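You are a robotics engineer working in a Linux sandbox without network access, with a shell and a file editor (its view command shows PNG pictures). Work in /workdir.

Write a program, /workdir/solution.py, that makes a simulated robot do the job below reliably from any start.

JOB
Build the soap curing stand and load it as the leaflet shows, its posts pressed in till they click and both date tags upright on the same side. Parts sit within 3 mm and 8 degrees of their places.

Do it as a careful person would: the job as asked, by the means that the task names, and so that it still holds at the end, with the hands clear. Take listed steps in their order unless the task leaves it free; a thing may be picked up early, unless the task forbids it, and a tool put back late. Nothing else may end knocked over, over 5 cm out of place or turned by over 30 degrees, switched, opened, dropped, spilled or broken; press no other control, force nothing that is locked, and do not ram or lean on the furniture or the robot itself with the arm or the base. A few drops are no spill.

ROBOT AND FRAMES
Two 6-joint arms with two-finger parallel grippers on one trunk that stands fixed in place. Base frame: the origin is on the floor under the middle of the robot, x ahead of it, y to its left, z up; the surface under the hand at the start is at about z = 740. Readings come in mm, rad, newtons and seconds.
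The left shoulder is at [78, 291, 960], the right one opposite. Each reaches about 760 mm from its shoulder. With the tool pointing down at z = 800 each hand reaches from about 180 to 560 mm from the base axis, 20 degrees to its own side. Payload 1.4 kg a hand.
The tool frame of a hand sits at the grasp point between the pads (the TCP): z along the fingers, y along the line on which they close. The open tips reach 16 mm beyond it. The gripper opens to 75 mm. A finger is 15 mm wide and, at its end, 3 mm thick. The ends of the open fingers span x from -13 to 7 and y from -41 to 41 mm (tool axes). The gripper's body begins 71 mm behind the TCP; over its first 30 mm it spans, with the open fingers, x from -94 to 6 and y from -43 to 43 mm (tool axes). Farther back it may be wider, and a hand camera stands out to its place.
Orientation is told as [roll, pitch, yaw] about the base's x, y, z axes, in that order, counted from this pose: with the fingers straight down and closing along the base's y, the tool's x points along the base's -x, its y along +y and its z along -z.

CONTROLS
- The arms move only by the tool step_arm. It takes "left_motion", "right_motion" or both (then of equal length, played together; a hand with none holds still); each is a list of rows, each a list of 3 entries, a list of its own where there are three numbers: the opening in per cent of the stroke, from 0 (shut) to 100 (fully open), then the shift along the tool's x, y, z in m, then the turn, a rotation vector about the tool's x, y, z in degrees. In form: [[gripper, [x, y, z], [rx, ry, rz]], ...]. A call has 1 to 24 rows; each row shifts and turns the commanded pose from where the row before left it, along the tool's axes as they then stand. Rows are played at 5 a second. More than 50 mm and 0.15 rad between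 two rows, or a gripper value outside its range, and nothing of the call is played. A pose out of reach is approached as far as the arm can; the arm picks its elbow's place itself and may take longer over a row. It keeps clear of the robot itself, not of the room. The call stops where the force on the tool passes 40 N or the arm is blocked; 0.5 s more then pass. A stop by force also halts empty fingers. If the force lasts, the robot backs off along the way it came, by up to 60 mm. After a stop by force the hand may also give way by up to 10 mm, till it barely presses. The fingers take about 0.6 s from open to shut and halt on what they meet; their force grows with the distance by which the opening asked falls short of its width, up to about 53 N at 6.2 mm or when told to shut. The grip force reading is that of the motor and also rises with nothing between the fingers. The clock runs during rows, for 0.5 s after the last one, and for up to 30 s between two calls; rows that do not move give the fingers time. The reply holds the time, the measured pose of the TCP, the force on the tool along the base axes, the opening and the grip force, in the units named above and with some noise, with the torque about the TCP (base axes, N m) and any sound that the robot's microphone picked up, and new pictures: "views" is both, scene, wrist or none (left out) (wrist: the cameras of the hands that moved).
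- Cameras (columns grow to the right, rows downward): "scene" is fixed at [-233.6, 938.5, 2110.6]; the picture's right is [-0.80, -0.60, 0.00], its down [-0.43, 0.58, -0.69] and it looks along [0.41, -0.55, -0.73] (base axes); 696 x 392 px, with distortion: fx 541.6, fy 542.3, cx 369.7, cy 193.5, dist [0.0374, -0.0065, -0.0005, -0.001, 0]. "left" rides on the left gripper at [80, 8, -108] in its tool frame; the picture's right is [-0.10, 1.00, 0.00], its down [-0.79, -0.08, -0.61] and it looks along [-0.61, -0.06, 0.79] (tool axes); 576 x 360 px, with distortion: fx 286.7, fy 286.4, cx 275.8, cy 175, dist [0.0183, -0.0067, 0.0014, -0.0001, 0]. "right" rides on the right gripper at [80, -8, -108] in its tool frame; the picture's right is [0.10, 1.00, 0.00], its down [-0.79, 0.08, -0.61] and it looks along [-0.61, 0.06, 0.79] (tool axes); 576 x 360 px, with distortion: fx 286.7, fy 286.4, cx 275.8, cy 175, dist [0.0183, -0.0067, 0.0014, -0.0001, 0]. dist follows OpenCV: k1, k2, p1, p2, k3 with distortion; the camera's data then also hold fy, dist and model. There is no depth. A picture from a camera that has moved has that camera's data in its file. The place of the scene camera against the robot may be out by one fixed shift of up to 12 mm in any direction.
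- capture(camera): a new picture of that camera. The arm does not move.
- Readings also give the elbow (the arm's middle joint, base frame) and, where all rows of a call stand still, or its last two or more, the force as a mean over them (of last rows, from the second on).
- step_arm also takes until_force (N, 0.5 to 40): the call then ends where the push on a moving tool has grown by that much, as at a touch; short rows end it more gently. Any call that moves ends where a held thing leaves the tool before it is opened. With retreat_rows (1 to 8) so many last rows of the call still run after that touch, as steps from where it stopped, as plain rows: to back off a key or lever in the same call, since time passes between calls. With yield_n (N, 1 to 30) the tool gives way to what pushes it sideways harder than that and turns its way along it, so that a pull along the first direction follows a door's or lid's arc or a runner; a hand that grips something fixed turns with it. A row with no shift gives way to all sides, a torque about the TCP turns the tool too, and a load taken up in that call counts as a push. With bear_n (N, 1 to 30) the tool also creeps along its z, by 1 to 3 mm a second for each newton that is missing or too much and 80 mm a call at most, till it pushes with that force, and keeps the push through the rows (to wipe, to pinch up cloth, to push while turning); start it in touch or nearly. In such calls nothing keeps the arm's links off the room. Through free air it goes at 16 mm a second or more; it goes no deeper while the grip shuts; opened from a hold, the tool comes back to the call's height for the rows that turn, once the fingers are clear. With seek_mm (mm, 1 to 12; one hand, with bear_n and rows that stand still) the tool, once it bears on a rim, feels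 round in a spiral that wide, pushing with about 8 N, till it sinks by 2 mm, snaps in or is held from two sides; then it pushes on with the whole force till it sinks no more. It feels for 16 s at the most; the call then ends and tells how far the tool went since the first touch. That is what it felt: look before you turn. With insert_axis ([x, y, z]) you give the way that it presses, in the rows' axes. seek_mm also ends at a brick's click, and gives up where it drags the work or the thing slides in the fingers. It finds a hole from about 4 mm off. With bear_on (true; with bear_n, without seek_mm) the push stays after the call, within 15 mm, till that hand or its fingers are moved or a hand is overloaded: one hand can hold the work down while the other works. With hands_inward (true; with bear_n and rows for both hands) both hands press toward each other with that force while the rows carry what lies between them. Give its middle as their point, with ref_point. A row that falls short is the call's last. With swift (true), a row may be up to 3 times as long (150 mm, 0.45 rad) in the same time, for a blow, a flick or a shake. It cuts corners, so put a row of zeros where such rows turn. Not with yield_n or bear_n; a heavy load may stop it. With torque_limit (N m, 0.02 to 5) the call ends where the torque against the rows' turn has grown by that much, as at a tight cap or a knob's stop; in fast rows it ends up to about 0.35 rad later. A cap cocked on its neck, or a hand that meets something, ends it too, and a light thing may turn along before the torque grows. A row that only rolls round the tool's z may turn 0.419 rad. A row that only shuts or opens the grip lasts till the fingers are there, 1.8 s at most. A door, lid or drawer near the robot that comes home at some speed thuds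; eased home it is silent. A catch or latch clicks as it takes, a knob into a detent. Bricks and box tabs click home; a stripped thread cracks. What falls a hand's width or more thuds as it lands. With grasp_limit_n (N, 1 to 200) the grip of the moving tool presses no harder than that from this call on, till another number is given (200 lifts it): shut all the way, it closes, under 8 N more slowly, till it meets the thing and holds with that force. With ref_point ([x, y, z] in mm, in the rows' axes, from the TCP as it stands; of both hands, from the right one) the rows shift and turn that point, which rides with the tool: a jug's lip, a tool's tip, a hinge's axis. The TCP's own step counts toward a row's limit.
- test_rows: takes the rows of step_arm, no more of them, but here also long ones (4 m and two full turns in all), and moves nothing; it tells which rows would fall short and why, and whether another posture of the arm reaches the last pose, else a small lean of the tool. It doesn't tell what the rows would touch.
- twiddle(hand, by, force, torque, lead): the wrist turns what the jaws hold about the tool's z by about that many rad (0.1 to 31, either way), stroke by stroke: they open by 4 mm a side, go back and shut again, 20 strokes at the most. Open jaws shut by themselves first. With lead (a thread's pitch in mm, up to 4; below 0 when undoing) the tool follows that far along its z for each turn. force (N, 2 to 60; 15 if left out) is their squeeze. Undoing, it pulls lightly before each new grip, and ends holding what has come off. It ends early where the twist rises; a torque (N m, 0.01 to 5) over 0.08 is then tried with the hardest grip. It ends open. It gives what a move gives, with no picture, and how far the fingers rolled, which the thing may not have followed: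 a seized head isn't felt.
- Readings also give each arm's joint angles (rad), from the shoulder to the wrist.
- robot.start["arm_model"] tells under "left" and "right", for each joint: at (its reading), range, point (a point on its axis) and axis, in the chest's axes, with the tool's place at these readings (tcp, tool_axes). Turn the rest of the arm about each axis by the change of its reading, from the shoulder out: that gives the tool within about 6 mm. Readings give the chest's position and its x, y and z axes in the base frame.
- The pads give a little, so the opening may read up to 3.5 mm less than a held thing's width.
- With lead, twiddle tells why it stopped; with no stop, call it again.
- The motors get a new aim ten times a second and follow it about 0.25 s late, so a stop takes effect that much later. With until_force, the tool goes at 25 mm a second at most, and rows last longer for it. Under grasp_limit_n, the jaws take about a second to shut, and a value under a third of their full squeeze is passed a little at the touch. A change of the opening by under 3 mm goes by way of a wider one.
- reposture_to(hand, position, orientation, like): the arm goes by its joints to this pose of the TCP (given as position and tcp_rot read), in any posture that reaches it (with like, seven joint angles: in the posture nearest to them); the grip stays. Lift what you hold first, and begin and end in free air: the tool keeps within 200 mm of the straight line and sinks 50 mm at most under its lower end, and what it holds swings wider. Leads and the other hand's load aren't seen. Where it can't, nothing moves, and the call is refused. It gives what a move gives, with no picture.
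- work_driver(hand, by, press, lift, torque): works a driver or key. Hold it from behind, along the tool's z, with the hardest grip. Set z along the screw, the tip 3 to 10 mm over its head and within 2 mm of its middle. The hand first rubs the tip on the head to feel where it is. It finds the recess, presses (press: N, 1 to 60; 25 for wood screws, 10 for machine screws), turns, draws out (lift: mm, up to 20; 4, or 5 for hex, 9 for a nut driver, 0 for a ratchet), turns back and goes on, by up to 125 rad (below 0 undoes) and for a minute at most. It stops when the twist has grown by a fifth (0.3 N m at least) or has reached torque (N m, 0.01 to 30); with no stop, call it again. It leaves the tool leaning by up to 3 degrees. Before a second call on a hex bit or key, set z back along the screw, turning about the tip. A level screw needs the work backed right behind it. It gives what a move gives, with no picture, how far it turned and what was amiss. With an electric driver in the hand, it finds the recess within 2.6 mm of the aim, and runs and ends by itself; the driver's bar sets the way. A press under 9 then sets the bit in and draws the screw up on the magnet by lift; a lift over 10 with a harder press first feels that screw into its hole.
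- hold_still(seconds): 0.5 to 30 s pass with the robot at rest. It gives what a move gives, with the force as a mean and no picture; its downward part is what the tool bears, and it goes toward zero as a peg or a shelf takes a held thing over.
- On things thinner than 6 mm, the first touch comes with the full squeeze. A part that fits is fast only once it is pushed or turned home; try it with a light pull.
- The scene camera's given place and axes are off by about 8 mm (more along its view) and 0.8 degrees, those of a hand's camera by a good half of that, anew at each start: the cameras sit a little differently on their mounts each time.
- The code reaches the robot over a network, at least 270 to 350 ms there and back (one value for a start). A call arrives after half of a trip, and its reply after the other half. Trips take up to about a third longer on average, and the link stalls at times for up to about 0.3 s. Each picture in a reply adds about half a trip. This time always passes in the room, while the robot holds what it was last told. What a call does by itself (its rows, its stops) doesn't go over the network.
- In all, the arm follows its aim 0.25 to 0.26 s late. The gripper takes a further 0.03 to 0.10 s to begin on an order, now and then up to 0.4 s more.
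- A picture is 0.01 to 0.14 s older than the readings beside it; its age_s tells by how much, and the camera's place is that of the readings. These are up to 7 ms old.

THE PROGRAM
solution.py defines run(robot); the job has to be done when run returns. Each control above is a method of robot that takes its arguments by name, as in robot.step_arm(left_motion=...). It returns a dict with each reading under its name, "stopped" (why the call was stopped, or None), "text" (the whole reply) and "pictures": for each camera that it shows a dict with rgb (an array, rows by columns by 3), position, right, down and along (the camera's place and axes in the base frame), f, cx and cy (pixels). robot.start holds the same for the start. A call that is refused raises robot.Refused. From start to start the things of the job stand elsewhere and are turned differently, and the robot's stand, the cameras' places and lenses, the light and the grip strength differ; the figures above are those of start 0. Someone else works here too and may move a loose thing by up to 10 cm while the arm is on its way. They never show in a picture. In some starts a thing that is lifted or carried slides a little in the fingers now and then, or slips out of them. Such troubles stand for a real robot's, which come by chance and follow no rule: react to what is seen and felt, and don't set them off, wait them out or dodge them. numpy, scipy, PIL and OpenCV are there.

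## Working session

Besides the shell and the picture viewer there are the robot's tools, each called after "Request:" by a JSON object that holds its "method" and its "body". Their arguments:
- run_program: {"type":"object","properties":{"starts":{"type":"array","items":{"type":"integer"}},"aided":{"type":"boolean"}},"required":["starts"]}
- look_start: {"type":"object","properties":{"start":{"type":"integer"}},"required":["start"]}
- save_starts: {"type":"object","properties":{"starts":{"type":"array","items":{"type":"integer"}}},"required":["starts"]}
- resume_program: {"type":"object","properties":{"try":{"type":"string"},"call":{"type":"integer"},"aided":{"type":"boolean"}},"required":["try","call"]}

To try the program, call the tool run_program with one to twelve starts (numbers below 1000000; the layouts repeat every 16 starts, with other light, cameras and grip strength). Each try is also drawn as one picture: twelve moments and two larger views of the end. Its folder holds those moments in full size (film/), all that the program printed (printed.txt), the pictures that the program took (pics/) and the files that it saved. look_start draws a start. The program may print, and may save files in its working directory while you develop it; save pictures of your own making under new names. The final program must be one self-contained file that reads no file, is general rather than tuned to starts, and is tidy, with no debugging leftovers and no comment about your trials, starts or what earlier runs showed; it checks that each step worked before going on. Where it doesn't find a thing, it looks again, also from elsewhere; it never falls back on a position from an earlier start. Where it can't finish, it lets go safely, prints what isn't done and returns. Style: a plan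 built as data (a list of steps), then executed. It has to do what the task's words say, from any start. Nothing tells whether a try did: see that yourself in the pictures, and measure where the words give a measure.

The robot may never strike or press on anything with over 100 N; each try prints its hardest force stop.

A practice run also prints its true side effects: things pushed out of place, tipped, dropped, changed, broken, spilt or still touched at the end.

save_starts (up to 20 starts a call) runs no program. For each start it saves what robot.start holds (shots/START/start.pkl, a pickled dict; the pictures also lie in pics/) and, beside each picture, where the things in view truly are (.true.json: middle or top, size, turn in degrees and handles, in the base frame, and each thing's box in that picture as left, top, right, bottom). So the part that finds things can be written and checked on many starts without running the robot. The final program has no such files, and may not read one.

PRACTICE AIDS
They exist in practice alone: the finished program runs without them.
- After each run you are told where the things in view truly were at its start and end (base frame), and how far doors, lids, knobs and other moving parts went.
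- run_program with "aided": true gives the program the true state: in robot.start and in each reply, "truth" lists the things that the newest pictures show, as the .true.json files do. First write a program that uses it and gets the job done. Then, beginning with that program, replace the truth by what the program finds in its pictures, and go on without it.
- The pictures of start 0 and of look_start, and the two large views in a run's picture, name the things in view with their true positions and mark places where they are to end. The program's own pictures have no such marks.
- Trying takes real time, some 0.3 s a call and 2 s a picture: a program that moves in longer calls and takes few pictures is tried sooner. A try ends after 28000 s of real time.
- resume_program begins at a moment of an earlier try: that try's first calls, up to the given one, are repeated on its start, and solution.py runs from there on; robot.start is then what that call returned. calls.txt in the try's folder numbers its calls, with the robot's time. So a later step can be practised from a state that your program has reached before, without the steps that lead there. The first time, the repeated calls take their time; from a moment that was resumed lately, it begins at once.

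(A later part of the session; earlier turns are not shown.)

```bash
cd /workdir; cat src/70_scene.py
```

```text
# ----------------------------------------------------------------- knowing where things are

Seat = namedtuple("Seat", "kind colour tray offset")
STOCK = {("soap", "honey"): 3, ("soap", "rose"): 3, ("soap", "clay"): 3, ("soap", "charcoal"): 3,
         ("tag", "blue"): 1, ("tag", "orange"): 1, ("post", "wood"): 4}
# Hand poses for the survey: x and y from the base (y to the arm's own side), z, yaw, lean and roll.
SURVEY = ((-200, 120, 990, -10, 0, 0), (-120, 230, 930, -75, 10, 0), (-190, 40, 920, -15, 35, 10),
          (-110, -60, 950, 65, 0, 0), (-150, 150, 925, -20, -15, -12), (-230, 100, 940, -40, 25, -15),
          (-200, 400, 1000, 0, 0, 0), (-60, 250, 1000, 45, 0, 0), (-60, 430, 980, -45, 5, 0),
          (-170, 200, 1000, 70, 0, 0))
PARKED = {"left": hand_pose((170, 510, 1020), 55, 12), "right": hand_pose((250, -440, 1020), -25, 12)}
IN_VIEW = np.array([-23.0, 0.0, 174.0])


def best_fit(pictures, thing, starts, prior, reaches, others):
    """The best of the fits from several starting poses; the first one wins a near tie."""
    fits = [fit_edges(pictures, thing, start, prior, reaches, others) for start in starts]
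    return max(fits, key=lambda fit: merit(fit) * (1.15 if fit is fits[0] else 1))


def has_shifted(known, seen):
    """Whether a tray is seen farther from its known pose than the cameras can be off."""
    return norm((seen - known)[:2, 3]) > 4 or abs(heading(inverse(known)[:3, :3] @ seen[:3, 0])) > 1.2


def tipped(pose):
    """Poses of a thing that has stayed as it was, or has tipped to one side."""
    return [pose] + [shift(way * sideways) @ moved(pose, np.r_[0, 0, 0, np.cross(Z, way) * np.radians(tilt)])
                     for way in spokes(4) @ pose[:3, :3].T for tilt, sideways in ((25, 7), (48, 10), (70, 10))]


class Scene:
    """Both arms and all that is known about the table."""

    def __init__(self, robot, seats):
        self.arms = [Arm(robot, "right", -1), Arm(robot, "left", 1)]
        self.seats, self.active = seats, self.arms[1]
        self.table, self.trays, self.things, self.lost = None, {}, [], []
        self.pressed, self.margin = set(), 22

    def others(self, thing):
        return [other for other in self.things if other is not thing]

    def holder(self, thing):
        return next((arm for arm in self.arms if arm.load is thing), None)

    def obstacles(self, but=None):
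        if self.table is None:
            return Obstacles([], [(shift((500, 0, TABLE_Z)), (800, 1200, 6)), PLATFORM])
        return Obstacles(self.others(but), self.table.fixtures + self.table.holders)

    def seat_pose(self, seat):
        return self.trays[seat.tray].pose @ shift(seat.offset)

    def travel(self, arm, joints):
        """Takes a hand to joint readings over a free way, once the other hand is parked."""
        if arm is not self.active:
            self.park(self.active)
            self.active = arm
        way = np.vstack([arm.joints, route(arm, joints, self.obstacles(arm.load), self.margin)])
        if arm.play(way[1:]):
            self.margin += 12
            reached = norm(way - arm.joints).argmin()
            arm.play(way[max(0, reached - 3):reached + 1][::-1])
            raise Trouble("the arm was stopped on its way")

    def go(self, arm, pose):
        joints, room = arm.solve(pose)
        if room < -9:
            raise Trouble("a place is out of reach")
        self.travel(arm, joints)

    def park(self, arm):
        self.travel(arm, arm.chain.solve(PARKED[arm.name])[0])

    def first_sight(self):
        """Looks from above till base and deck are seen."""
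        for side, x, y in ((0, 300, -150), (0, 260, -50), (0, 350, -240), (1, 300, 0), (0, 380, -120), (1, 260, 80)):
            arm = self.arms[side]
            arm.opening = 0
            self.go(arm, hand_pose((x, y, 1010)))
            picture = arm.look()
            trays = spot_trays(picture)
            if trays:
                return picture, trays
        raise Trouble("base and deck were not found")

    def survey(self):
        """Looks over the table with both hands, calibrates the arms and finds all parts."""
        self.active.opening = 0
        picture, trays = self.first_sight()
        pictures = [picture]
        sightings = [sighting(picture, tray, fit) for tray, fit in zip(trays, sight_trays(picture, trays))]
        calibrate(self.arms, trays, sightings)
        for arm in self.arms:
            for x, y, z, yaw, lean, roll in SURVEY:
                wish, home = np.r_[trays[0].position[:2] + (x, arm.side * y), z], (330, arm.side * 200, 940)
                poses = [hand_pose(at, arm.side * yaw, lean, arm.side * roll) for at in np.linspace(wish, home, 11)]
                for pose in [pose for pose in poses if arm.solve(pose)[1] > 3][:1]:
                    self.go(arm, pose)
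                    pictures.append(arm.look())
                    sightings += [sighting(pictures[-1], tray, fit)
                                  for tray, fit in zip(trays, sight_trays(pictures[-1], trays))
                                  if share(fit) > 0.6 and fit.support > 90]
                    calibrate(self.arms, trays, sightings)
            arm.fingertip = find_fingertip([picture for picture in pictures if picture.arm is arm])
            calibrate(self.arms, trays, sightings)
        for picture in pictures:
            picture.update()
        for tray in trays:
            face_slot(tray, pictures)
        self.table, self.things = Table(pictures, trays[0]), list(trays)
        self.trays = {tray.kind: tray for tray in trays}
        for arm in self.arms:
            arm.white_balance = self.table.white_balance([picture for picture in pictures if picture.arm is arm])
        for picture in pictures:
            picture.update()
        search = Search(pictures, self.table, self.table.origin, 700)
        posts, bar = search.find_posts(self.things)
        self.things += posts
        self.table.holders += [bar] if posts else []
        self.lost = [Thing(kind, colour, shift(self.table.origin)) for (kind, colour), count in STOCK.items()
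                     for _ in range(count - len(posts) * (kind == "post"))]
        self.pick_out(search, fallen=False)
        for thing in self.things[2:]:
            thing.pose = refit(pictures, thing, spread((5, 5, 3), (5, 5, 8)), (4, 3, 2, 2), self.things).pose
            if thing.kind == "tag":
                stand = level(np.r_[thing.position[:2], MAT_Z + 8], heading(thing.pose[:3, 0]))
                self.table.holders.append((stand, np.array([13.0, 19.0, 8.0])))

    def pick_out(self, search, fallen=True):
        """Takes those of the lost things into stock that a search shows."""
        for tray in [thing for thing in self.lost if thing.kind in TRAY_TOP]:
            others = [thing for thing in self.things if not thing.seat]
            for found in search.find(tray.kind, tray.colour, 1, others, fallen):
                turns = [found.pose @ turn(Z, yaw) for yaw in (0, 180)]
                self.restore(tray, min(turns, key=lambda pose: apart(pose, tray.pose)[1]))
        for kind, colour in STOCK:
            wanted = [thing for thing in self.lost if (thing.kind, thing.colour) == (kind, colour)]
            if wanted:
                hints = [tipped(thing.pose) for thing in wanted if fallen]
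                for found, thing in zip(search.find(kind, colour, len(wanted), self.things, fallen, hints), wanted):
                    self.restore(thing, found.pose)

    def restore(self, thing, pose):
        """Notes where a lost thing has been found."""
        self.lost.remove(thing)
        self.things.append(thing)
        self.note_pose(thing, pose)

    def note_pose(self, thing, pose):
        """Notes where a resting thing is, and whether that is in one of its seats."""
        if thing.kind == "base":
            pose = level(np.r_[pose[:2, 3], MAT_Z], heading(pose[:3, 0]))
        self.carry_along(thing, pose @ inverse(thing.pose))
        thing.seat = next((seat for seat in self.seats if self.sits(thing, seat)), None)
        if thing.seat:
            self.snap(thing, thing.seat)

    def snap(self, thing, seat):
        """Notes that a thing which is about in a seat has just the seat's pose."""
        goals = [self.seat_pose(seat) @ turned for turned in SYMMETRIES[thing.kind]]
        self.carry_along(thing, min(goals, key=lambda goal: apart(goal, thing.pose)[1]) @ inverse(thing.pose))

    def carry_along(self, thing, step):
        """Notes that a thing has moved, with all that sits in it."""
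        thing.pose = step @ thing.pose
        for other in self.things:
            if other.seat and other.seat.tray == thing.kind:
                self.carry_along(other, step)

    def sits(self, thing, seat, goal=None):
        """Whether a thing sits in a seat. A post only counts once it has been pressed in."""
        if seat[:2] != (thing.kind, thing.colour) or thing.kind == "post" and seat not in self.pressed:
            return False
        goal = self.seat_pose(seat) if goal is None else goal
        angle = min(apart(goal @ turned, thing.pose)[1] for turned in SYMMETRIES[thing.kind])
        return norm(thing.position - goal[:3, 3]) < 5.5 and angle < (1.7 if thing.kind == "deck" else 9)

    def mislay(self, thing):
        """Notes that a thing isn't where it was thought to be."""
        thing.seat = None
        self.things.remove(thing)
        self.lost.append(thing)

    def look_at(self, place, count, rise=0):
        """Pictures of a place, from viewpoints as far apart as can be reached."""
        pictures, obstacles, balls, views = [], self.obstacles(), hand_balls(STROKE), []
        for arm in self.arms:
            facing = heading(place - arm.chain.shoulder)
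            tools = np.array([hand_pose(place, facing + yaw, lean) @ shift(-IN_VIEW * stretch - rise * Z)
                              for yaw in range(-90, 91, 15) for lean in (-10, 5, 20, 35) for stretch in (1, 1.4)])
            joints, room = arm.solve(tools)
            good = (room > 8) & (tools[:, 2, 3] > 885) & (obstacles.clearance(arm, joints, balls, 30.0) > 25)
            views += [(arm, tool, unit((tool @ arm.eye)[:3, 3] - place)) for tool in tools[good]]

        def worth(view):
            arm, tool, direction = view
            novelty = min([norm(direction - unit(picture.pose[:3, 3] - place)) for picture in pictures] + [0.6])
            return novelty - 0.25 * (arm is not self.active) - norm(tool[:3, 3] - place) / 900 + 0.3 * direction[2]

        for _ in range(count if views else 0):
            arm, tool, _ = max(views, key=worth)
            arm.opening = 0
            self.go(arm, tool)
            pictures.append(arm.look())
        return pictures

    def take_stock(self, pictures):
        """Refits the things that the pictures show well and returns them. Notes those that have gone.

        What sits under the deck or in a lost tray is left as it is known.
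        """
        seen, deck = [], self.trays["deck"]
        for thing in sorted(self.things + self.lost, key=lambda thing: thing.kind not in TRAY_TOP):
            tray = thing.seat and self.trays[thing.seat.tray]
            if self.holder(thing) or tray in self.lost or tray and deck.seat and deck not in (thing, tray):
                continue
            near = [picture for picture in pictures if norm(picture.pose[:3, 3] - thing.position) < 430]
            fit = refit(near, thing, spread(3, 2), (5, 4, 3, 2), self.things)
            if fit.samples < (200 if thing.kind == "base" else 50):
                continue
            if share(fit) < SURE[thing.kind] and not seen_twice(near, thing, self.others(thing)):
                continue
            seen.append(thing)
            if thing in self.lost:
                if share(fit) > SURE[thing.kind] + 0.04 * (thing.kind == "soap"):
                    self.restore(thing, fit.pose)
                    thing.vouched = True
            elif self.has_gone(thing, fit, near):
                self.mislay(thing)
            elif share(fit) > SURE[thing.kind] and (thing.kind != "base" or has_shifted(thing.pose, fit.pose)):
                self.note_pose(thing, fit.pose)
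        return seen

    def has_gone(self, thing, fit, pictures):
        """Whether a thing has left its place. One that sits in a seat keeps its colour there when it tips."""
        if thing.seat and thing.kind != "post":
            return share(fit) < 0.35
        pale = thing.kind != "base" and filling(pictures, thing, self.others(thing)) < 0.7
        return share(fit) < (0.35 if pale else 0.12 if thing.kind == "post" else 0.24)

    def inspect(self, things):
        """Looks at things till each has been seen well."""
        for _ in range(3):
            if things:
                seen = self.take_stock(self.look_at(np.mean([thing.position for thing in things], 0), 2))
                things = [thing for thing in things if thing not in seen]

    def find_lost(self):
        """Looks for lost things, and once more from elsewhere if need be."""
        self.sweep((-130, 90), (-440, -220, 0, 220, 440), 0)
        self.sweep((-170, -10, 150), (-500, -330, -110, 110, 330, 500), 25)
        if self.lost:
            raise Hopeless("not found: " + ", ".join(thing.name for thing in self.lost))

    def sweep(self, xs, ys, rise):
        """Looks for lost things where they were last, then at places all over the table."""
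        places, tried = [self.table.origin + (x, y, 20) for x in xs for y in ys], []
        while self.lost and places:
            fresh = [thing for thing in self.lost if thing not in tried]
            places.sort(key=lambda place: -norm(place - self.lost[0].position))
            place = np.r_[fresh[0].position[:2], self.floor_under(fresh[0]) + 20] if fresh else places.pop()
            tried += fresh[:1]
            pictures = self.look_at(place, 3, rise + (20 if fresh else 40))
            self.take_stock(pictures)
            self.pick_out(Search(pictures, self.table, place, 200, self.trays["deck"].position[2] + 110))

    def floor_under(self, thing):
        """The height of what a thing would fall on."""
        deck = self.trays["deck"]
        return deck.position[2] if deck.covers(thing.position, 0) else MAT_Z

    def doubt(self, thing):
        """Has a thing looked for anew which one picture doesn't show, unless several have just shown it."""
        if not thing.vouched:
            self.mislay(thing)
            raise Trouble(f"the {thing.name} is not seen in its place")

    def confirm(self, picture, thing):
        """Finds a resting thing in a close picture. Raises Trouble if it isn't about where it was.

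        A standing tag is seen on edge, and would fit as well farther along or turned.
        """
        steps, yaw = ((0,), 1.5) if thing.kind == "tag" and thing.pose[2, 2] > 0.9 else ((0, -12, 12), 6)
        starts = [shift((x, y, 0)) @ thing.pose for x in steps for y in steps]
        near = [other for other in self.others(thing) if norm(other.position - thing.position) < 260]
        fit = best_fit([picture], thing, starts, spread((8, 8, 2), (1.5, 1.5, yaw)), (10, 7, 5, 3, 2, 2), near)
        if share(fit) > 0.36 and fit.support > 14:
            thing.pose = fit.pose
        else:
            self.doubt(thing)
        return fit

    def sight_tray(self, picture, tray, start):
        """The tray's pose as this picture has it, or None if it shows too little of it."""
        others, prior, reaches = self.others(tray), spread((3, 3, 2.5), 0.6), (8, 6, 4, 3, 2, 2)
        fit = fit_edges([picture], tray, start, prior, reaches, others)
        if share(fit) < 0.5 and fit.samples > 60:
            starts = [shift((x, y, 0)) @ start for x in (0, -10, 10) for y in (0, -10, 10)]
            wide = best_fit([picture], tray, starts, spread((6, 6, 2.5), (0.6, 0.6, 3)), (12, 10) + reaches, others)
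            fit = wide if share(wide) > max(0.5, share(fit) + 0.12) else fit
            if share(wide) < 0.33:
                self.doubt(tray)
        return fit.pose if share(fit) > 0.4 and fit.samples > 14 else None

    def soaps_astray(self, picture, tray, seen):
        """How far along a tray its soaps are seen from their pockets. They hide the edges that would tell."""
        astray, step = [], seen @ inverse(tray.pose)
        for soap in self.things:
            if soap.kind == "soap" and soap.seat and soap.seat.tray == tray.kind:
                fit = fit_edges([picture], soap, step @ soap.pose, spread((3, 3, 2), 1), (8, 6, 4, 3, 2), self.others(soap))
                if share(fit) > 0.5 and fit.samples > 20:
                    astray.append(carry(inverse(seen), fit.pose[:3, 3])[1] - soap.seat.offset[1])
        return np.median(astray) if len(astray) > 1 else 0.0
```

```bash
cd /workdir; cat src/80_job.py
```

```text
# ------------------------------------------------------------------------- moving things

SQUEEZE = {"soap": 40, "tag": 40, "post": 50, "deck": 50}
# How exactly a thing has to meet its seat, along its x and y axes, and how deep the seats are.
PLAY = {"soap": (0.8, 0.8), "tag": (0.5, 1.6), "post": (0.6, 0.6), "deck": (1.2, 1.2)}
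SEAT_DEPTH, ABOVE_SOAPS = 12.0, 58.0
# Slips in the fingers to look for while less than a share of the edges agrees: down, ahead and round.
SLIPS = ((0.8, (0, 6, 12, 18, -6), (0,), (0, 9, -9, 18, -18)),
         (0.6, (-10, 0, 10, 20), (-24, -12, 0, 12, 24), range(-48, 49, 12)))
# Upright forces in N that are more than the joints' friction.
TOUCH_FORCE, JAM_FORCE, DRAG_FORCE = 4.5, 11.0, 16.0
# So many moves may be made without a further part coming into its place.
PATIENCE = 14


class Handling:
    """One move: takes a thing and leaves it in its seat, or on the table."""

    def __init__(self, scene, move):
        self.scene, self.move, self.arm, self.thing = scene, move, move.arm, move.thing
        self.target, self.anchor, self.depth = move.target, move.arm.hold, SEAT_DEPTH
        self.between_soaps = bool(move.seat) and move.thing.kind == "tag"
        if move.seat:
            self.tray = scene.trays[move.seat.tray]
            self.in_tray = inverse(self.tray.pose) @ move.target
            self.depth -= self.in_tray[2, 3] - move.seat.offset[2]

    def carry_out(self):
        """The deck hides the base once it is held, so the base is sighted before."""
        if self.move.grasp.width == 0:
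            self.drag()
            return
        if self.thing.kind == "deck" and self.move.seat and not self.arm.load:
            self.scene.go(self.arm, shift(LIFT * Z) @ self.target @ self.move.grasp.pose)
            self.aim(self.arm.look())
        if self.arm.load or self.take():
            self.scene.go(self.arm, self.lookout())
            if self.move.seat:
                self.insert()
            else:
                self.lower()
            self.leave()

    def grasp_pose(self):
        return swung(self.thing.pose, self.move.askew) @ self.move.grasp.pose

    def widest_opening(self):
        """The fingers open wider than they must where there is room."""
        least, obstacles = opening_for(self.move.grasp.width, self.move.askew), self.scene.obstacles(self.thing)
        joints = self.arm.solve(approach_poses(self.grasp_pose())[:3])[0]
        gaps = [obstacles.clearance(self.arm, joints, hand_balls(min(STROKE, least + more))).min() for more in (0, 6, 12)]
        return min(STROKE, least + 6 * sum(gap > min(7, gaps[0] - 0.1) for gap in gaps[1:]))

    def approach(self, pose):
        """Moves gently to a pose. The joints' friction may stop the move, but not twice at one spot."""
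        arm = self.arm
        for part in (1, 1, 0.7, 0.7, 0.7):
            before = arm.pose
            stopped = arm.slide(before @ twist(part * difference(before, pose)), pace=5, until_force=18)
            if apart(arm.pose, pose)[0] < 4:
                return
            if arm.force[2] > TOUCH_FORCE or stopped and apart(before, arm.pose)[0] < 3:
                break
        arm.slide(backed(arm.pose, RETREAT), pace=8)
        raise Trouble(f"the fingers met something at the {self.thing.name}")

    def bear_down(self, depths, force):
        """Aims the fingers deeper and deeper below the grasp, till they are borne with a force."""
        for depth in depths:
            if self.arm.slide(shift(-depth * Z) @ self.grasp_pose(), pace=3, onward=True) or self.arm.force[2] > force:
                break

    def take(self):
        """Grips the thing and lifts it. Returns False if it stands otherwise than the move was planned for."""
        arm, thing, grasp, planned = self.arm, self.thing, self.move.grasp, self.thing.pose
        arm.opening = self.widest_opening()
        self.scene.go(arm, backed(self.grasp_pose(), BACK_OFF))
        self.scene.confirm(arm.look(), thing)
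        distance, angle = apart(planned, thing.pose)
        if distance > 9 or angle > 8:
            return False
        if arm.opening - grasp.width < 9:
            self.approach(backed(self.grasp_pose(), 34))
            self.scene.confirm(arm.look(), thing)
            arm.settle(backed(self.grasp_pose(), 30), 16 * Z, 0.7)
        if thing.kind == "tag" and grasp.width > 6:
            self.approach(shift(6 * Z) @ self.grasp_pose())
            arm.slide(shift(3 * Z) @ self.grasp_pose())
            self.bear_down((0, 3, 6, 9), TOUCH_FORCE + 2)
            astray = np.zeros(6)
        else:
            self.approach(self.grasp_pose())
            astray = difference(self.grasp_pose(), arm.pose) * (1, 0, 1, 0, 1, 0)
        arm.grip(0, SQUEEZE[thing.kind])
        if not max(0.8, grasp.width - 4.5) < arm.width < grasp.width + 3:
            self.give_up_grip("was not gripped well")
        self.anchor = inverse(grasp.pose @ twist(astray))
        arm.load, arm.hold, arm.span = thing, self.anchor, arm.width
        thing.seat, thing.vouched, thing.has_lain = None, False, thing.has_lain or thing.pose[2, 2] < 0.8
        self.lift()
        return True

    def lift(self):
        """Lifts the gripped thing. If it is jammed where it stands, it is let go for a new grip."""
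        arm, thing, rest = self.arm, self.thing, self.arm.pose
        arm.slide(shift(LIFT * Z) @ rest, pace=7)
        if arm.force[2] < -JAM_FORCE and (thing.kind == "tag" or thing.has_lain or not thing.failures):
            arm.load = None
            arm.slide(rest, pace=4, onward=True)
            self.give_up_grip("is jammed")

    def give_up_grip(self, reason):
        self.arm.grip(opening_for(self.move.grasp.width, self.move.askew))
        self.arm.slide(backed(self.arm.pose, BACK_OFF), pace=10)
        self.scene.mislay(self.thing)
        raise Trouble(f"the {self.thing.name} {reason}")

    def sight_load(self, picture):
        """Finds how the thing sits in the fingers, in which it may have slid or swung."""
        arm, thing, tool = self.arm, self.thing, picture.tool
        model, held = Thing(thing.kind, thing.colour, None, gripped=True), tool @ self.anchor
        prior, reaches = spread((2, 0.5, 2), (1, 2, 1), tool[:3, :3]), (8, 6, 4, 3, 2, 2)
        near = [other for other in self.scene.others(thing) if other.kind in TRAY_TOP or other.seat]
        ahead = unit(np.cross(tool[:3, 1], Z))

        def worth(fit):
            model.pose, (distance, angle) = fit.pose, apart(held, fit.pose)
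            change = np.clip(2 * distance + angle - 4, 0, 10) + 0.25 * distance + 0.8 * angle
            return 130 * fit.support / (fit.samples + 10) + 40 * filling([picture], model, near) - change

        fit = fit_edges([picture], model, held, prior, reaches, near)
        in_view = fit.samples > 22
        for enough, *slips in SLIPS:
            if in_view and share(fit) < enough - 0.2 * (thing.kind == "deck"):
                starts = [shift(side * ahead - drop * Z) @ tool @ turn(Y, swing) @ self.anchor
                          for drop, side, swing in itertools.product(*slips)]
                fit = max([fit] + [fit_edges([picture], model, start, prior, reaches, near) for start in starts], key=worth)
        if in_view and share(fit) > 0.36:
            if max(apart(held, fit.pose)) > 3:
                fit = fit_edges([picture], model, fit.pose, prior, reaches[2:], near)
                self.anchor = inverse(tool) @ fit.pose
            arm.hold = inverse(tool) @ fit.pose
        thing.pose = tool @ arm.hold
        return fit

    def aim(self, picture):
        """Finds the seat as this picture has it, if it shows enough of the tray."""
        seen = self.scene.sight_tray(picture, self.tray, self.target @ inverse(self.in_tray))
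        if seen is not None:
            lengthwise = self.scene.soaps_astray(picture, self.tray, seen) if self.between_soaps else 0
            self.target = seen @ shift(lengthwise * Y) @ self.in_tray
        return seen is not None

    def sight(self):
        """Looks at load and seat. A tag's corners only show from above the soaps."""
        picture = self.arm.look()
        self.thing.pose = picture.tool @ self.arm.hold
        if not self.between_soaps or self.height() > ABOVE_SOAPS - 14:
            self.sight_load(picture)
        if self.move.seat and self.thing.kind != "deck":
            self.aim(picture)

    def tool_at(self, height, offset=(0, 0)):
        """The tool's pose when the thing is so high above its target."""
        return shift(np.r_[offset, height]) @ self.target @ inverse(self.arm.hold)

    def height(self):
        return (self.arm.pose @ self.arm.hold)[2, 3] - self.target[2, 3]

    def sink(self, height):
        """Moves straight down or up to a height. Returns how far the thing stays above it."""
        arm = self.arm
        aimed = (arm.aim @ arm.hold)[2, 3] - self.target[2, 3]
        arm.slide(shift((height - aimed) * Z) @ arm.aim, pace=3.5, onward=True)
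        return self.height() - height

    def lookout(self):
        """The tool's pose for the first look. Above the soaps it is drawn in a little if the arm is at its limit."""
        if not self.between_soaps:
            return self.tool_at(LIFT)
        room = self.arm.solve(self.tool_at(ABOVE_SOAPS))[1]
        return self.tool_at(ABOVE_SOAPS, (np.clip(room - 14, -10, 0), 0))

    def check_room(self):
        """Makes sure that the hand can still bring the thing to its target, as it now holds it."""
        joints, room = self.arm.solve(np.array([self.tool_at(0), self.tool_at(LIFT)]))
        gap = self.scene.obstacles(self.thing).clearance(self.arm, joints, hand_balls(self.arm.width)).min()
        if room.min() < -6 or gap < -3:
            self.sink(max(LIFT, self.height()))
            raise Trouble(f"the {self.thing.name} has moved too far in the fingers")

    def line_up(self):
        """Brings the thing upright above its target, however it has come to sit in the fingers."""
        if self.between_soaps:
            if self.height() < ABOVE_SOAPS - 14:
                self.arm.slide(self.lookout(), pace=6)
            self.sight()
            self.check_room()
            self.arm.settle(shift(-4 * Z) @ self.lookout(), self.foot(), 1.5)
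            self.arm.slide(self.tool_at(LIFT), pace=5)
        for _ in range(3):
            self.sight()
            distance, angle = apart(self.tool_at(self.height()), self.arm.pose)
            if distance < 6 and angle < 4:
                return
            self.check_room()
            if self.height() < LIFT - 10:
                self.sink(LIFT)
            self.arm.slide(self.tool_at(LIFT - 4), pace=6)

    def foot(self):
        """The lowest point of the held thing, in the tool frame."""
        return carry(self.arm.hold, -FOOT[self.thing.kind] * self.target[2, :3])

    def insert(self):
        """Lowers the thing into its seat. Where it meets the rim, it looks again and tries beside."""
        arm, thing, play = self.arm, self.thing, PLAY[self.thing.kind]
        self.line_up()
        for attempt in range(11 if thing.kind == "soap" else 18):
            offset = self.target[:2, :2] @ (spokes(8)[attempt * 3 % 8, :2] * play) * max(0, attempt - 1) ** 0.5
            arm.settle(self.tool_at(self.depth + 3.5, offset), self.foot(), np.mean(play))
            if self.push_home():
                self.check_click()
                return
            self.sink(self.depth + 4)
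            if attempt % 4 == 3 or max(apart(self.tool_at(self.height(), offset), arm.pose)) > 6:
                self.sink(LIFT)
                self.line_up()
        self.sink(LIFT)
        raise Trouble(f"the {thing.name} does not go into its place")

    def push_home(self):
        """Lowers the thing by steps. Where it stays behind, a look tells the rim from the seat.

        A post has to click, or to stand the hardest push at its full depth.
        """
        arm, post = self.arm, self.thing.kind == "post"
        arm.heard, lag = "", 2.8 + max(0, 3 - arm.solve(arm.pose)[1] / 10)
        for height in self.depth - np.array((5, 10, 15, 21, 27) if post else (5, 10, 15, 19)):
            self.sink(height)
            if post and "snap" in arm.heard:
                return True
            borne = arm.force[2] > TOUCH_FORCE or height < self.depth - 5
            if borne and self.height() > max(height, 0) + lag:
                self.sight()
                if self.height() > (0.55 if self.between_soaps else 0.7) * self.depth:
                    return False
            if height < 0 and self.height() < 0.3 * self.depth and not post:
                break
        if not post:
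            self.sight()
        held = arm.pose @ arm.hold
        beside = post and norm((held - self.target)[:2, 3]) > 4
        return self.height() < 1 + self.depth / 4 and apart(self.target, held)[1] < 6 and not beside

    def check_click(self):
        """A post that has lain and goes in without a click is the wrong way up. It is drawn out again."""
        arm, thing = self.arm, self.thing
        if thing.kind == "post" and thing.has_lain and "snap" not in arm.heard:
            self.sink(LIFT)
            arm.hold = arm.hold @ turn(X, 180)
            raise Trouble("the post gives no click")
        self.scene.pressed.add(self.move.seat)

    def lower(self):
        """Lowers the thing till the table bears it."""
        self.line_up()
        for height in (3, -3, -7, -11):
            if self.sink(height) > 2.5 and height < 0:
                break

    def leave(self):
        """Lets go, backs off and checks that the thing stands as it should."""
        arm, thing, seat = self.arm, self.thing, self.move.seat
        if (arm.pose - arm.aim)[2, 3] > 4.5:
            self.sink(self.height() - 2)
        astray = (arm.pose @ arm.hold - self.target)[:3, 3] * (1, 1, 0)
        thing.pose, thing.seat, arm.load = shift(astray) @ self.target, seat, None
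        if seat:
            self.scene.snap(thing, seat)
            self.target = self.target @ inverse(self.in_tray) @ inverse(self.tray.pose) @ thing.pose
            self.in_tray = inverse(self.tray.pose) @ thing.pose
        arm.grip(release_for(self.move.grasp.width))
        arm.slide(backed(arm.pose, RETREAT), pace=8)
        picture = arm.look()
        if not seat:
            self.scene.confirm(picture, thing)
            return
        if thing.kind != "deck":
            self.aim(picture)
        fit = fit_edges([picture], thing, self.target, spread(2, 2), (6, 4, 3, 2, 2), self.scene.others(thing))
        if share(fit) < 0.45 or not self.scene.sits(Thing(thing.kind, thing.colour, fit.pose), seat, self.target):
            self.scene.inspect([thing])
        self.tray.vouched = False
        if not thing.seat:
            raise Trouble(f"the {thing.name} does not sit in its place")

    def drag(self):
        """Presses the fingertips on the thing and draws it along. What stands or leans falls over by that."""
        arm, thing = self.arm, self.thing
        way = shift(self.target[:3, 3] - thing.position)
        arm.opening = 0
        self.scene.go(arm, backed(self.grasp_pose(), BACK_OFF))
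        self.scene.confirm(arm.look(), thing)
        self.approach(shift(8 * Z) @ self.grasp_pose())
        self.bear_down((4, 8, 12, 17, 23), DRAG_FORCE)
        arm.slide(way @ arm.aim, pace=4, onward=True)
        arm.slide(shift(LIFT * Z) @ arm.pose, pace=8)
        thing.pose, thing.failures, thing.vouched, thing.drags = way @ thing.pose, [], False, thing.drags + 1
        self.scene.mislay(thing)


class Job:
    """Works through the steps of a plan."""

    def __init__(self, robot, plan):
        self.scene = Scene(robot, [seat for step in plan for seat in step.seats])
        self.troubles = (Trouble, robot.Refused)

    def open_seats(self, *steps):
        """The empty seats of the first of these steps that has any."""
        for step in steps:
            seats = [seat for seat in step.seats if all(thing.seat != seat for thing in self.scene.things)]
            if seats:
                return seats
        return []

    def planner(self, thing, without=(), grazing=False):
        others = [other for other in self.scene.others(thing) if other not in without]
        return Planner(self.scene.arms, self.scene.table, thing, others, grazing)

    def next_move(self, seats):
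        """Shares the loose things out among the seats and chooses the move to make first."""
        scene, pairs, direct = self.scene, [], {}
        for arm in scene.arms:
            if arm.load:
                return self.onward_move(arm, seats)
        for kind, colour in sorted({seat[:2] for seat in seats}):
            own = [seat for seat in seats if seat[:2] == (kind, colour)]
            loose = [thing for thing in scene.things if (thing.kind, thing.colour, thing.seat) == (kind, colour, None)]
            for thing in loose:
                planner = self.planner(thing)
                for seat in own:
                    move = planner.move_to(seat, scene.seat_pose(seat), scene.active, True)
                    far = 8 + norm(thing.position - scene.seat_pose(seat)[:3, 3]) / 300
                    direct[thing, seat] = (move.cost if move else far), move
            pairs += min((list(zip(things, own)) for things in itertools.permutations(loose, len(own))),
                         key=lambda share_out: sum(direct[pair][0] for pair in share_out))
        # Far posts go in first, since near ones would be in the way.
        pairs.sort(key=lambda pair: direct[pair][0] - (pair[1].kind == "post") * scene.seat_pose(pair[1])[0, 3] / 25)
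        for thing, seat in pairs:
            cost, move = direct[thing, seat]
            if cost > REGRASP_COST:
                move = self.planner(thing).move_to(seat, scene.seat_pose(seat), scene.active, False)
            if len(thing.failures) > 3:
                move = self.planner(thing).drag_nearer() or move
            if move:
                return move
        for thing, seat in pairs:
            move = self.clearing_move(thing, seat) or self.planner(thing).drag_nearer()
            if move is None or move.thing.drags > 1:
                move = self.planner(thing, grazing=True).move_to(seat, scene.seat_pose(seat), scene.active, False) or move
            if move:
                return move
        scene.inspect([pairs[0][0]])
        raise Trouble(f"the {pairs[0][0].name} can't be taken")

    def onward_move(self, arm, seats):
        """A move for a thing that is still held: to a seat, or else to the table for a new grip."""
        scene, thing = self.scene, arm.load
        thing.pose = arm.pose @ arm.hold
        planner = self.planner(thing)
        move = cheapest(planner.move_to(seat, scene.seat_pose(seat), arm, True)
                        for seat in seats if seat[:2] == (thing.kind, thing.colour))
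        if move is None or thing.kind == "soap" or thing.kind == "deck" and len(thing.failures) % 2 == 0:
            move = planner.move_aside() or move or planner.move_aside(anyhow=True)
        if move is None:
            raise Trouble(f"there is no place for the {thing.name}")
        return move

    def clearing_move(self, thing, seat):
        """A move that takes away a loose soap which leaves the thing or the hand no room."""
        scene = self.scene
        loose = [other for other in scene.others(thing) if other.kind == "soap" and not other.seat]
        move = self.planner(thing, loose).move_to(seat, scene.seat_pose(seat), scene.active, False)
        if move:
            tools = approach_poses(np.array([swung(thing.pose, move.askew), move.target]) @ move.grasp.pose)
            joints = move.arm.solve(tools.reshape(-1, 4, 4))[0]
            balls = hand_balls(opening_for(move.grasp.width, move.askew))
            places = [thing.position, move.target[:3, 3]]
            for other in loose:
                gap = min(Obstacles([other]).clearance(move.arm, joints, balls).min(),
                          Obstacles([other]).gaps(carry(move.target, surface_points(thing))).min())
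                aside = self.planner(other).move_aside(places + [other.position]) if gap < 3 else None
                if aside:
                    return aside
        return None

    def make(self, move):
        """Makes a move, and notes how the hand stood if it fails."""
        try:
            Handling(self.scene, move).carry_out()
        except Dropped:
            raise
        except self.troubles:
            move.thing.failures.append((move.arm, move.arm.pose))
            raise

    def attempt(self, action, *arguments):
        """The result of an action, or False if something went wrong in it."""
        try:
            return action(*arguments)
        except self.troubles as trouble:
            print(f"Trying again: {trouble}")
            if isinstance(trouble, Dropped):
                self.scene.mislay(trouble.thing)
            return False

    def survey(self):
        self.scene.survey()
        return True

    def insist(self, action):
        """Tries an action a few times. Returns whether it has worked."""
        return any(self.attempt(action) for _ in range(4))

    def advance(self, steps):
        """Makes the next move for these steps. With none left, returns whether all is seen to be well."""
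        scene = self.scene
        scene.find_lost()
        if self.open_seats(*steps):
            self.make(self.next_move(self.open_seats(*steps)))
            return False
        scene.inspect([thing for thing in scene.things if thing.seat in steps[-1].seats])
        return not self.open_seats(*steps)

    def work_off(self, steps):
        """Fills the seats of the last step, and any of the steps before that have come empty."""
        most, tries = 0, 0
        while not self.attempt(self.advance, steps):
            seated = sum(bool(thing.seat) for thing in self.scene.things)
            most, tries = max(most, seated), 0 if seated > most else tries + 1
            if tries > PATIENCE:
                raise Hopeless("too many tries have failed")

    def withdraw(self):
        """Sets down what a hand may still hold, and takes the hands out of the way."""
        for arm in self.scene.arms:
            if arm.load:
                self.make(self.onward_move(arm, []))
        self.scene.park(self.scene.active)
        return True
```

```bash
cd /workdir; cat src/20_arm.py; cat src/90_plan.py
```

```text
# ---------------------------------------------------------------------------------- arms

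UPPER_ARM, FOREARM, FOREARM_BEND = 264.0, np.hypot(60, 245), np.arctan2(60, 245)
WRIST_LINK = 74.0
WRIST_TO_TCP = np.array([44.0, 0.0, 166.3])
JOINT_LOW = np.array([-2.58, -1.535, 0.035, -1.535, 0.035, -2.059])
JOINT_HIGH = np.array([3.01, 2.059, 3.05, 1.535, 3.106, 2.059])
STROKE = 75.0
# The joints give with the posture, but only slowly: by about so many rad in a row.
GIVE_PACE = 0.012


def spin(axis, angle):
    """Rotation matrices about a coordinate axis (0, 1, 2) for an array of angles."""
    matrix = np.zeros(np.shape(angle) + (3, 3))
    first, second = (axis + 1) % 3, (axis + 2) % 3
    matrix[..., axis, axis] = 1
    matrix[..., first, first] = matrix[..., second, second] = np.cos(angle)
    matrix[..., second, first] = np.sin(angle)
    matrix[..., first, second] = -np.sin(angle)
    return matrix


class Chain:
    """The kinematics of one arm as drawn. All methods take arrays of joints or poses."""

    def __init__(self, side):
        self.side = side
        self.shoulder = np.array([60.0, 300.0 * side, 960.0])
        self.flange = np.array([[1, 0, 0], [0, 0, -side], [0, side, 0]], float)

    def links(self, joints):
        """Elbow, end of the forearm and wrist."""
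        azimuth = -self.side * joints[..., :1]
        pitch = np.cumsum(joints[..., 1:4], axis=-1) - [0, FOREARM_BEND, 0]
        lengths = np.array([UPPER_ARM, FOREARM, WRIST_LINK])
        out = 20 + np.cumsum(lengths * np.sin(pitch), axis=-1)
        up = np.cumsum(lengths * np.cos(pitch), axis=-1)
        return self.shoulder + np.stack([out * np.cos(azimuth), out * np.sin(azimuth), up], -1)

    def forward(self, joints):
        rotation = (spin(2, -self.side * joints[..., 0]) @ spin(1, joints[..., 1:4].sum(-1))
                    @ spin(0, -self.side * joints[..., 4]) @ spin(1, joints[..., 5]) @ self.flange)
        pose = np.zeros(joints.shape[:-1] + (4, 4))
        pose[..., :3, :3] = rotation
        pose[..., :3, 3] = self.links(joints)[..., 2, :] + rotation @ WRIST_TO_TCP
        pose[..., 3, 3] = 1
        return pose

    def solve(self, pose):
        """The joints for a pose, and by how many mm the arm could stretch farther."""
        rotation = pose[..., :3, :3]
        wrist = pose[..., :3, 3] - rotation @ WRIST_TO_TCP - self.shoulder
        azimuth = np.arctan2(wrist[..., 1], wrist[..., 0])
        local = spin(2, -azimuth) @ rotation
        pitch = np.arctan2(local[..., 0, 2], local[..., 2, 2]) % (2 * np.pi)
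        out = norm(wrist[..., :2]) - 20 - WRIST_LINK * np.sin(pitch)
        up = wrist[..., 2] - WRIST_LINK * np.cos(pitch)
        span = np.hypot(out, up)
        bend = np.arccos(np.clip((span ** 2 - UPPER_ARM ** 2 - FOREARM ** 2)
                                 / (2 * UPPER_ARM * FOREARM), -1, 1))
        upper = np.arctan2(out, up) - np.arctan2(FOREARM * np.sin(bend),
                                                 UPPER_ARM + FOREARM * np.cos(bend))
        elbow = bend + FOREARM_BEND
        local = spin(1, -pitch) @ local
        swing = np.arctan2(local[..., 2, 2], -self.side * local[..., 1, 2])
        local = spin(0, self.side * swing) @ local @ self.flange.T
        joints = np.stack([-self.side * azimuth, upper, elbow, pitch - upper - elbow, swing,
                           np.arctan2(local[..., 0, 2], local[..., 0, 0])], -1)
        return joints, UPPER_ARM + FOREARM - span


def sag(joints):
    """How far the arm's own weight bends its joints, against a middling posture."""
    pitch = np.cumsum(joints[..., 1:4], axis=-1) - [0, FOREARM_BEND, 0]
    lever = np.sin(pitch)
    hand = (1.0 + 0.8 * np.sin(joints[..., 4])) * lever[..., 2]
    bent = np.zeros_like(joints)
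    bent[..., 1] = 0.03 * (8.7 * lever[..., 0] + 5.2 * lever[..., 1] + hand - 10)
    bent[..., 2] = 0.2 * (5.2 * lever[..., 1] + hand - 5.5)
    bent[..., 3] = 0.35 * (hand - 0.7)
    return np.radians(bent)


class Arm:
    """One arm. Poses are true ones: the errors of its readings are taken out here.

    error holds the offsets of the six joints, the shift of the shoulder and the step by
    which the camera sits off its mount.
    """

    def __init__(self, robot, name, side):
        self.robot, self.name, self.side = robot, name, side
        self.chain = Chain(side)
        self.error = np.zeros(15)
        self.note(robot.start)
        self.mount = inverse(self.read) @ camera_pose(robot.start["pictures"][name])
        self.fingertip, self.white_balance = None, np.ones(3)
        self.opening, self.asked, self.aimed = self.width, self.width, self.joints
        self.load, self.hold, self.span = None, None, 0.0
        self.heard = ""

    def note(self, reply):
        roll, pitch, yaw = np.degrees(reply[self.name + "_tcp_rot"])
        self.read = (shift(reply[self.name + "_position"]) @ turn(Z, yaw) @ turn(Y, pitch)
                     @ turn(X, roll) @ turn(Y, 180))
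        self.joints = self.chain.solve(self.read)[0]
        self.width = reply[self.name + "_gripper_width"]
        self.force = np.array(reply[self.name + "_contact_force"])

    def true(self, joints, error=None):
        error = self.error if error is None else error
        return shift(error[6:9]) @ self.chain.forward(joints + error[:6] + sag(joints))

    def true_joints(self, joints):
        return self.chain.solve(self.true(joints))[0]

    @property
    def pose(self):
        return self.true(self.joints)

    @property
    def aim(self):
        """The pose that the last move was meant to reach."""
        return self.true(self.aimed)

    @property
    def eye(self):
        """The camera's pose in the tool frame."""
        return self.mount @ twist(self.error[9:])

    def solve(self, pose):
        """The joint readings for true poses, and the room left (below 0: out of reach)."""
        joints, stretch = self.chain.solve(shift(-self.error[6:9]) @ pose)
        joints = joints - self.error[:6]
        joints = joints - sag(joints)
        limits = np.minimum(joints - JOINT_LOW, JOINT_HIGH - joints).min(-1)
        elbow = np.maximum(joints[..., 2] - FOREARM_BEND, 0)
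        stretch = np.minimum(stretch, (UPPER_ARM + FOREARM) * (1 - np.cos(elbow / 2)))
        return joints, np.minimum(stretch - 4, 150 * (limits - 0.04))

    def send(self, steps, **options):
        """Plays steps of the tool. Returns whether the robot stopped them.

        The fingers take up a new opening only once they are well away from where they were.
        """
        gone = np.cumsum([norm(step[:3]) for step in steps])
        grips = np.clip(100 * np.where(gone < min(50, gone[-1]), self.asked, self.opening) / STROKE, 0, 100)
        rows = [[grip, (step[:3] / 1000).tolist(), np.degrees(step[3:]).tolist()]
                for grip, step in zip(grips.tolist(), steps)]
        self.asked = self.opening
        for first in range(0, len(rows), 24):
            reply = self.robot.step_arm(**{self.name + "_motion": rows[first:first + 24]}, **options)
            self.note(reply)
            self.heard += str(reply.get("heard") or "")
            if self.load and self.width < self.span / 2:
                thing, self.load, self.aimed = self.load, None, self.joints
                thing.pose = self.pose @ self.hold
                raise Dropped(thing)
            if reply["stopped"]:
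                self.aimed = self.joints
                return True
        return False

    def play(self, way, onward=False, **options):
        """Moves through a list of joint readings. Returns whether the move was stopped.

        A move starts where the arm has got to, which takes out its droop. An onward move
        starts from the last aim instead, so that pushes on something do not pile up.
        """
        poses = [self.chain.forward(self.aimed) if onward else self.read]
        corners = np.vstack([self.aimed if onward else self.joints, way])
        for joints, give in zip(way, np.diff(self.true_joints(corners) - corners, axis=0)):
            poses += straight(poses[-1], self.chain.forward(joints), 43, abs(give).max() / GIVE_PACE)
        self.aimed = way[-1]
        return self.send([difference(*pair) for pair in zip(poses, poses[1:])], **options)

    def slide(self, pose, pace=20, onward=False, **options):
        """Moves to a pose in a straight line, by pace mm a row."""
        joints = self.solve(np.array(straight(self.aim if onward else self.pose, pose, pace)))[0]
        return self.play(joints, onward, **options)

    def settle(self, pose, point, tolerance):
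        """Moves to a pose till a point of the tool frame is in its place, seen from above.

        Returns False if something keeps the tool from getting down there.
        """
        for _ in range(4):
            self.slide(pose, pace=5)
            astray = carry(self.pose, point) - carry(pose, point)
            if astray[2] > 4 or norm(astray[:2]) < tolerance:
                break
            pose = shift(max(astray[2] - 1, 0) * Z) @ pose
        return astray[2] <= 4

    def look(self):
        return Picture(self.robot.capture(camera=self.name)["pictures"][self.name], self)

    def grip(self, opening, squeeze=None):
        self.opening = opening
        self.send([np.zeros(6)], **({} if squeeze is None else {"grasp_limit_n": squeeze}))




# ------------------------------------------------------------------------------ the plan

Step = namedtuple("Step", "title seats")


def pockets(tray, *colours):
    """A tray's six pockets from left to right, as seen from the side with the slot."""
    height = TRAY_TOP[tray] - POCKET_DEPTH + SOAP_HALF[2]
    return [Seat("soap", colour, tray, (0, y, height)) for colour, y in zip(colours, POCKETS_Y)]


def slot(tray, colour):
    return [Seat("tag", colour, tray, (SLOT_X, 0, TRAY_TOP[tray] - SLOT_DEPTH + TAG_HALF[2]))]


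PLAN = [
    Step("stand the lower soaps in the base",
         pockets("base", "charcoal", "clay", "charcoal", "clay", "charcoal", "clay")),
    Step("put the blue tag into the base", slot("base", "blue")),
    Step("press the four posts in till they click",
         [Seat("post", "wood", "base", (x, y, PLATE_TOP["base"] + POST_BODY / 2)) for x, y in HOLES.values()]),
    Step("set the deck on the posts, its slot above that of the base",
         [Seat("deck", "wood", "base", (0, 0, PLATE_TOP["base"] + POST_BODY))]),
    Step("stand the upper soaps in the deck",
         pockets("deck", "rose", "honey", "rose", "honey", "rose", "honey")),
    Step("put the orange tag into the deck", slot("deck", "orange")),
]


def run(robot):
    job = Job(robot, PLAN)
    try:
        if not job.insist(job.survey):
            raise Hopeless("the table could not be surveyed")
        for count in range(len(PLAN)):
            job.work_off(PLAN[:count + 1])
    except Hopeless as reason:
        print(f"Stopped: {reason}")
        print("Not done:", "; ".join(step.title for step in PLAN if job.open_seats(step)))
    job.insist(job.withdraw)
```

```bash
cd /workdir; sed -n 690,790p runs/028_start74/log.txt | cut -c1-220
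```

```text
   #454 t1007/786/97 r n1  [548.8 -17.2 914. ] F [-5.3 -1.2 -1.1] w 2.3 34.8  
   #455 t1008/787/97 r n1  [548.  -16.8 913.5] F [4.9 2.8 2. ] w 2.3 34.8  
   #456 t1010/788/97 r n3  [547.7 -16.3 901.8] F [5.5 2.3 0.6] w 2.3 34.2  
  sunk to 7 [-0.2  0.6  3.6 -0.2  0.3  0.2]
   #457 t1011/789/97 r n2  [547.6 -16.7 900.2] F [4.6 1.8 3.2] w 2.3 35.3  
  sunk to 2 [-0.2  0.2  2.  -0.1  0.1  0.2]
   #458 t1012/791/97 r n2  [546.8 -15.7 898.7] F [3.1 1.9 8. ] w 2.3 34.7  
  sunk to -3 [-1.   1.5  0.4  0.5  0.1  0.3]
   #459 picture right
  tray [-0.2  0.2 -0.5 -0.1  0.1  0.1]
  HOME orange tag 0.2 
   #460 t1015/794/97 r n1  [546.5 -16.2 898.6] F [2.3 1.3 1.4] w 8.3 0.1  
   #461 t1017/795/97 r n7  [547.2 -26.9 930.4] F [-5.4 -2.  -0.4] w 8.3 0.0  
   #462 picture right
  tray [ 0.8  0.3 -0.5 -0.1  0.1 -0.1]
   #463 t1024/799/98 r n24  [462.5  -5.1 963.4] F [4.3 3.5 0.7] w 0.0 43.4  
   #464 t1027/801/98 r n14  [ 432.    15.6 1002.8] F [ 1.6  0.6 -0.7] w 0.0 43.3  
   #465 picture right
   #466 t1030/803/98 r n10  [ 444.9  -75.5 1011.5] F [2.5 2.1 1.1] w 0.0 42.7  
   #467 picture right
  MISLAY orange tag [548.7 -22.8 874. ]
  STOCK [('base', 0), ('deck', 'S'), ('honey ', 'S'), ('honey ', 'S'), ('honey ', 'S'), ('rose s', 'S'), ('rose s', 'S'), ('rose s', 'S'), ('orange', 'L')]
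   #468 t1034/805/98 r n9  [ 515.9 -147.5 1020.3] F [-5.9  0.6 -2.5] w 0.0 43.1  
   #469 picture right
   #470 t1040/808/98 r n24  [ 424.9    3.1 1009.4] F [4.2 4.  2. ] w 0.0 43.0  
   #471 t1042/809/98 r n4  [ 420.    20.3 1013.8] F [1.7 3.2 1. ] w 0.0 42.8  
   #472 picture right
   #473 t1045/811/98 r n10  [ 434.6  -82.9 1018.8] F [2.9 2.5 2.1] w 0.0 43.2  
   #474 picture right
  MISLAY deck [584.8 -22.8 846. ]
  MISLAY clay soap [584.8 -58.8 789. ]
  MISLAY charcoal soap [584.7  13.3 789. ]
  MISLAY charcoal soap [ 584.8 -101.4  789. ]
  STOCK [('deck', 'L'), ('post', 'S'), ('clay s', 'L'), ('charco', 'L'), ('charco', 'L'), ('blue t', 'S'), ('orange', 'L')]
  FOUND [] lost ['orange tag', 'deck', 'clay soap', 'charcoal soap', 'charcoal soap']
   #475 t1061/831/112 r n5  [ 457.5  -43.9 1020.3] F [ 0.8 -0.1 -0.1] w 0.0 43.5  
   #476 picture right
   #477 t1064/833/112 r n9  [ 516.7 -131.  1018.2] F [-4.8 -1.9 -2.3] w 0.0 43.0  
   #478 picture right
   #479 t1069/835/112 r n15  [ 254.7 -443.4 1019.2] F [ 1.2 -1.2  0.4] w 0.0 42.8  
   #480 t1074/837/112 l n21  [ 523.    90.6 1025.3] F [-4.9  1.5 -2.7] w 0.0 0.0  
   #481 picture left
  STOCK [('base', 0), ('deck', 'L'), ('post', 'S'), ('blue t', 'S'), ('orange', 'L')]
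  FOUND [] lost ['orange tag', 'deck', 'clay soap', 'charcoal soap', 'charcoal soap']
   #482 t1088/855/123 l n8  [ 525.    51.6 1025.3] F [-6.5  2.2 -3.9] w 0.0 0.1  
   #483 picture left
   #484 t1093/857/123 l n15  [ 455.7  -24.6 1022.2] F [-1.2  0.9 -2.3] w 0.0 0.1  
   #485 picture left
   #486 t1098/860/123 l n22  [ 168.7  510.9 1018.4] F [1.8 0.6 0.1] w 0.0 0.0  
   #487 t1102/862/123 r n13  [ 466.4 -110.4 1019. ] F [2.3 0.  1.6] w 0.0 43.0  
   #488 picture right
  STOCK [('base', 0), ('deck', 'L'), ('post', 'S'), ('orange', 'L'), ('clay s', 'L'), ('charco', 'L')]
  FOUND [] lost ['orange tag', 'deck', 'clay soap', 'charcoal soap', 'charcoal soap']
   #489 t1117/880/136 r n6  [ 455.3   20.5 1018.9] F [-3.8 -4.  -3.1] w 0.0 43.2  
   #490 picture right
   #491 t1121/882/136 r n11  [ 493.5  -77.8 1015.8] F [3.  2.4 0.8] w 0.0 42.7  
   #492 picture right
   #493 t1125/884/136 r n15  [ 252.8 -440.5 1018.5] F [ 2.1 -1.   0.9] w 0.0 42.4  
   #494 t1130/886/136 l n19  [ 511.9  118.6 1023.9] F [-3.3  0.7 -2.3] w 0.0 0.0  
   #495 picture left
  MISLAY clay soap [584.7  55.8 789. ]
  STOCK [('base', 0), ('deck', 'L'), ('post', 'S'), ('clay s', 'L'), ('blue t', 'S'), ('orange', 'L'), ('charco', 'L')]
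  FOUND [] lost ['orange tag', 'deck', 'clay soap', 'charcoal soap', 'charcoal soap', 'clay soap']
   #496 t1146/905/149 l n7  [ 500.6   -6.8 1025.6] F [ 1.9 -1.   0.8] w 0.0 0.0  
   #497 picture left
   #498 t1149/907/149 l n10  [ 458.2  -62.6 1025.1] F [-3.2  3.2 -2.7] w 0.0 0.0  
   #499 picture left
   #500 t1155/910/149 l n24  [ 237.7  509.1 1027.8] F [1.  2.4 2. ] w 0.0 0.1  
   #501 t1156/911/149 l n3  [ 165.8  507.7 1020.7] F [1.9 1.5 1.6] w 0.0 0.1  
   #502 t1160/912/149 r n12  [ 463.1 -143.9 1017.1] F [-4.2 -1.2 -2.3] w 0.0 43.2  
   #503 picture right
  MISLAY clay soap [ 584.8 -143.9  789. ]
  STOCK [('deck', 'L'), ('post', 'S'), ('clay s', 'L'), ('orange', 'S'), ('charco', 'L')]
  FOUND [] lost ['deck', 'clay soap', 'charcoal soap', 'charcoal soap', 'clay soap', 'clay soap']
   #504 t1175/930/162 r n9  [ 457.1   53.8 1019.4] F [-4.5 -4.5 -2.5] w 0.0 42.8  
   #505 picture right
   #506 t1179/932/162 r n15  [ 499.   -39.8 1016.5] F [4.5 1.9 1.2] w 0.0 42.9  
   #507 picture right
   #508 t1184/935/162 r n16  [ 253.1 -440.5 1018.1] F [ 0.1  0.2 -0.2] w 0.0 42.9  
   #509 t1190/937/162 l n24  [ 533.7  194.3 1024.4] F [-5.8  1.7 -2.2] w 0.0 0.0  
   #510 t1191/938/162 l n3  [ 535.7  176.2 1022.4] F [-4.8  0.3 -3.1] w 0.0 0.0  
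   #511 picture left
  MISLAY base [584.8 -22.8 746. ]
  STOCK [('base', 'L'), ('deck', 'L'), ('charco', 'L'), ('clay s', 'L')]
  FOUND [] lost ['deck', 'clay soap', 'charcoal soap', 'charcoal soap', 'clay soap', 'clay soap', 'base']
   #512 t1210/959/176 l n17  [ 475.6  -68.6 1024.8] F [-0.4  1.5 -1.6] w 0.0 0.0  
   #513 picture left
   #514 t1216/963/176 l n24  [ 391.9  445.6 1036.7] F [3.2 1.6 2.5] w 0.0 0.1  
   #515 t1218/964/176 l n8  [ 167.8  508.8 1017.2] F [2.2 1.3 1.9] w 0.0 0.0  
   #516 t1222/966/176 r n15  [ 523.9 -261.1 1017.1] F [-3.8  0.4 -2. ] w 0.0 42.9  
   #517 picture right
   #518 t1226/968/176 r n12  [ 454.8 -141.8 1017. ] F [3.  1.6 1.4] w 0.0 43.2  
   #519 picture right
  STOCK [('deck', 'L'), ('charco', 'L'), ('clay s', 'L')]
  FOUND [] lost ['deck', 'clay soap', 'charcoal soap', 'charcoal soap', 'clay soap', 'clay soap', 'base']
   #520 t1243/990/191 r n5  [ 459.1  -45.6 1020.7] F [-3.8 -2.5 -2.4] w 0.0 42.7  
   #521 picture right
   #522 t1246/992/191 r n9  [ 516.9 -131.1 1018.9] F [-4.7 -0.8 -1.6] w 0.0 43.2  
   #523 picture right
   #524 t1251/994/191 r n15  [ 255.  -443.3 1020.5] F [ 1.6 -0.6  1. ] w 0.0 43.4  
   #525 t1256/997/191 l n21  [ 518.6   85.1 1025.2] F [-3.9  1.3 -2.2] w 0.0 0.0  
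```

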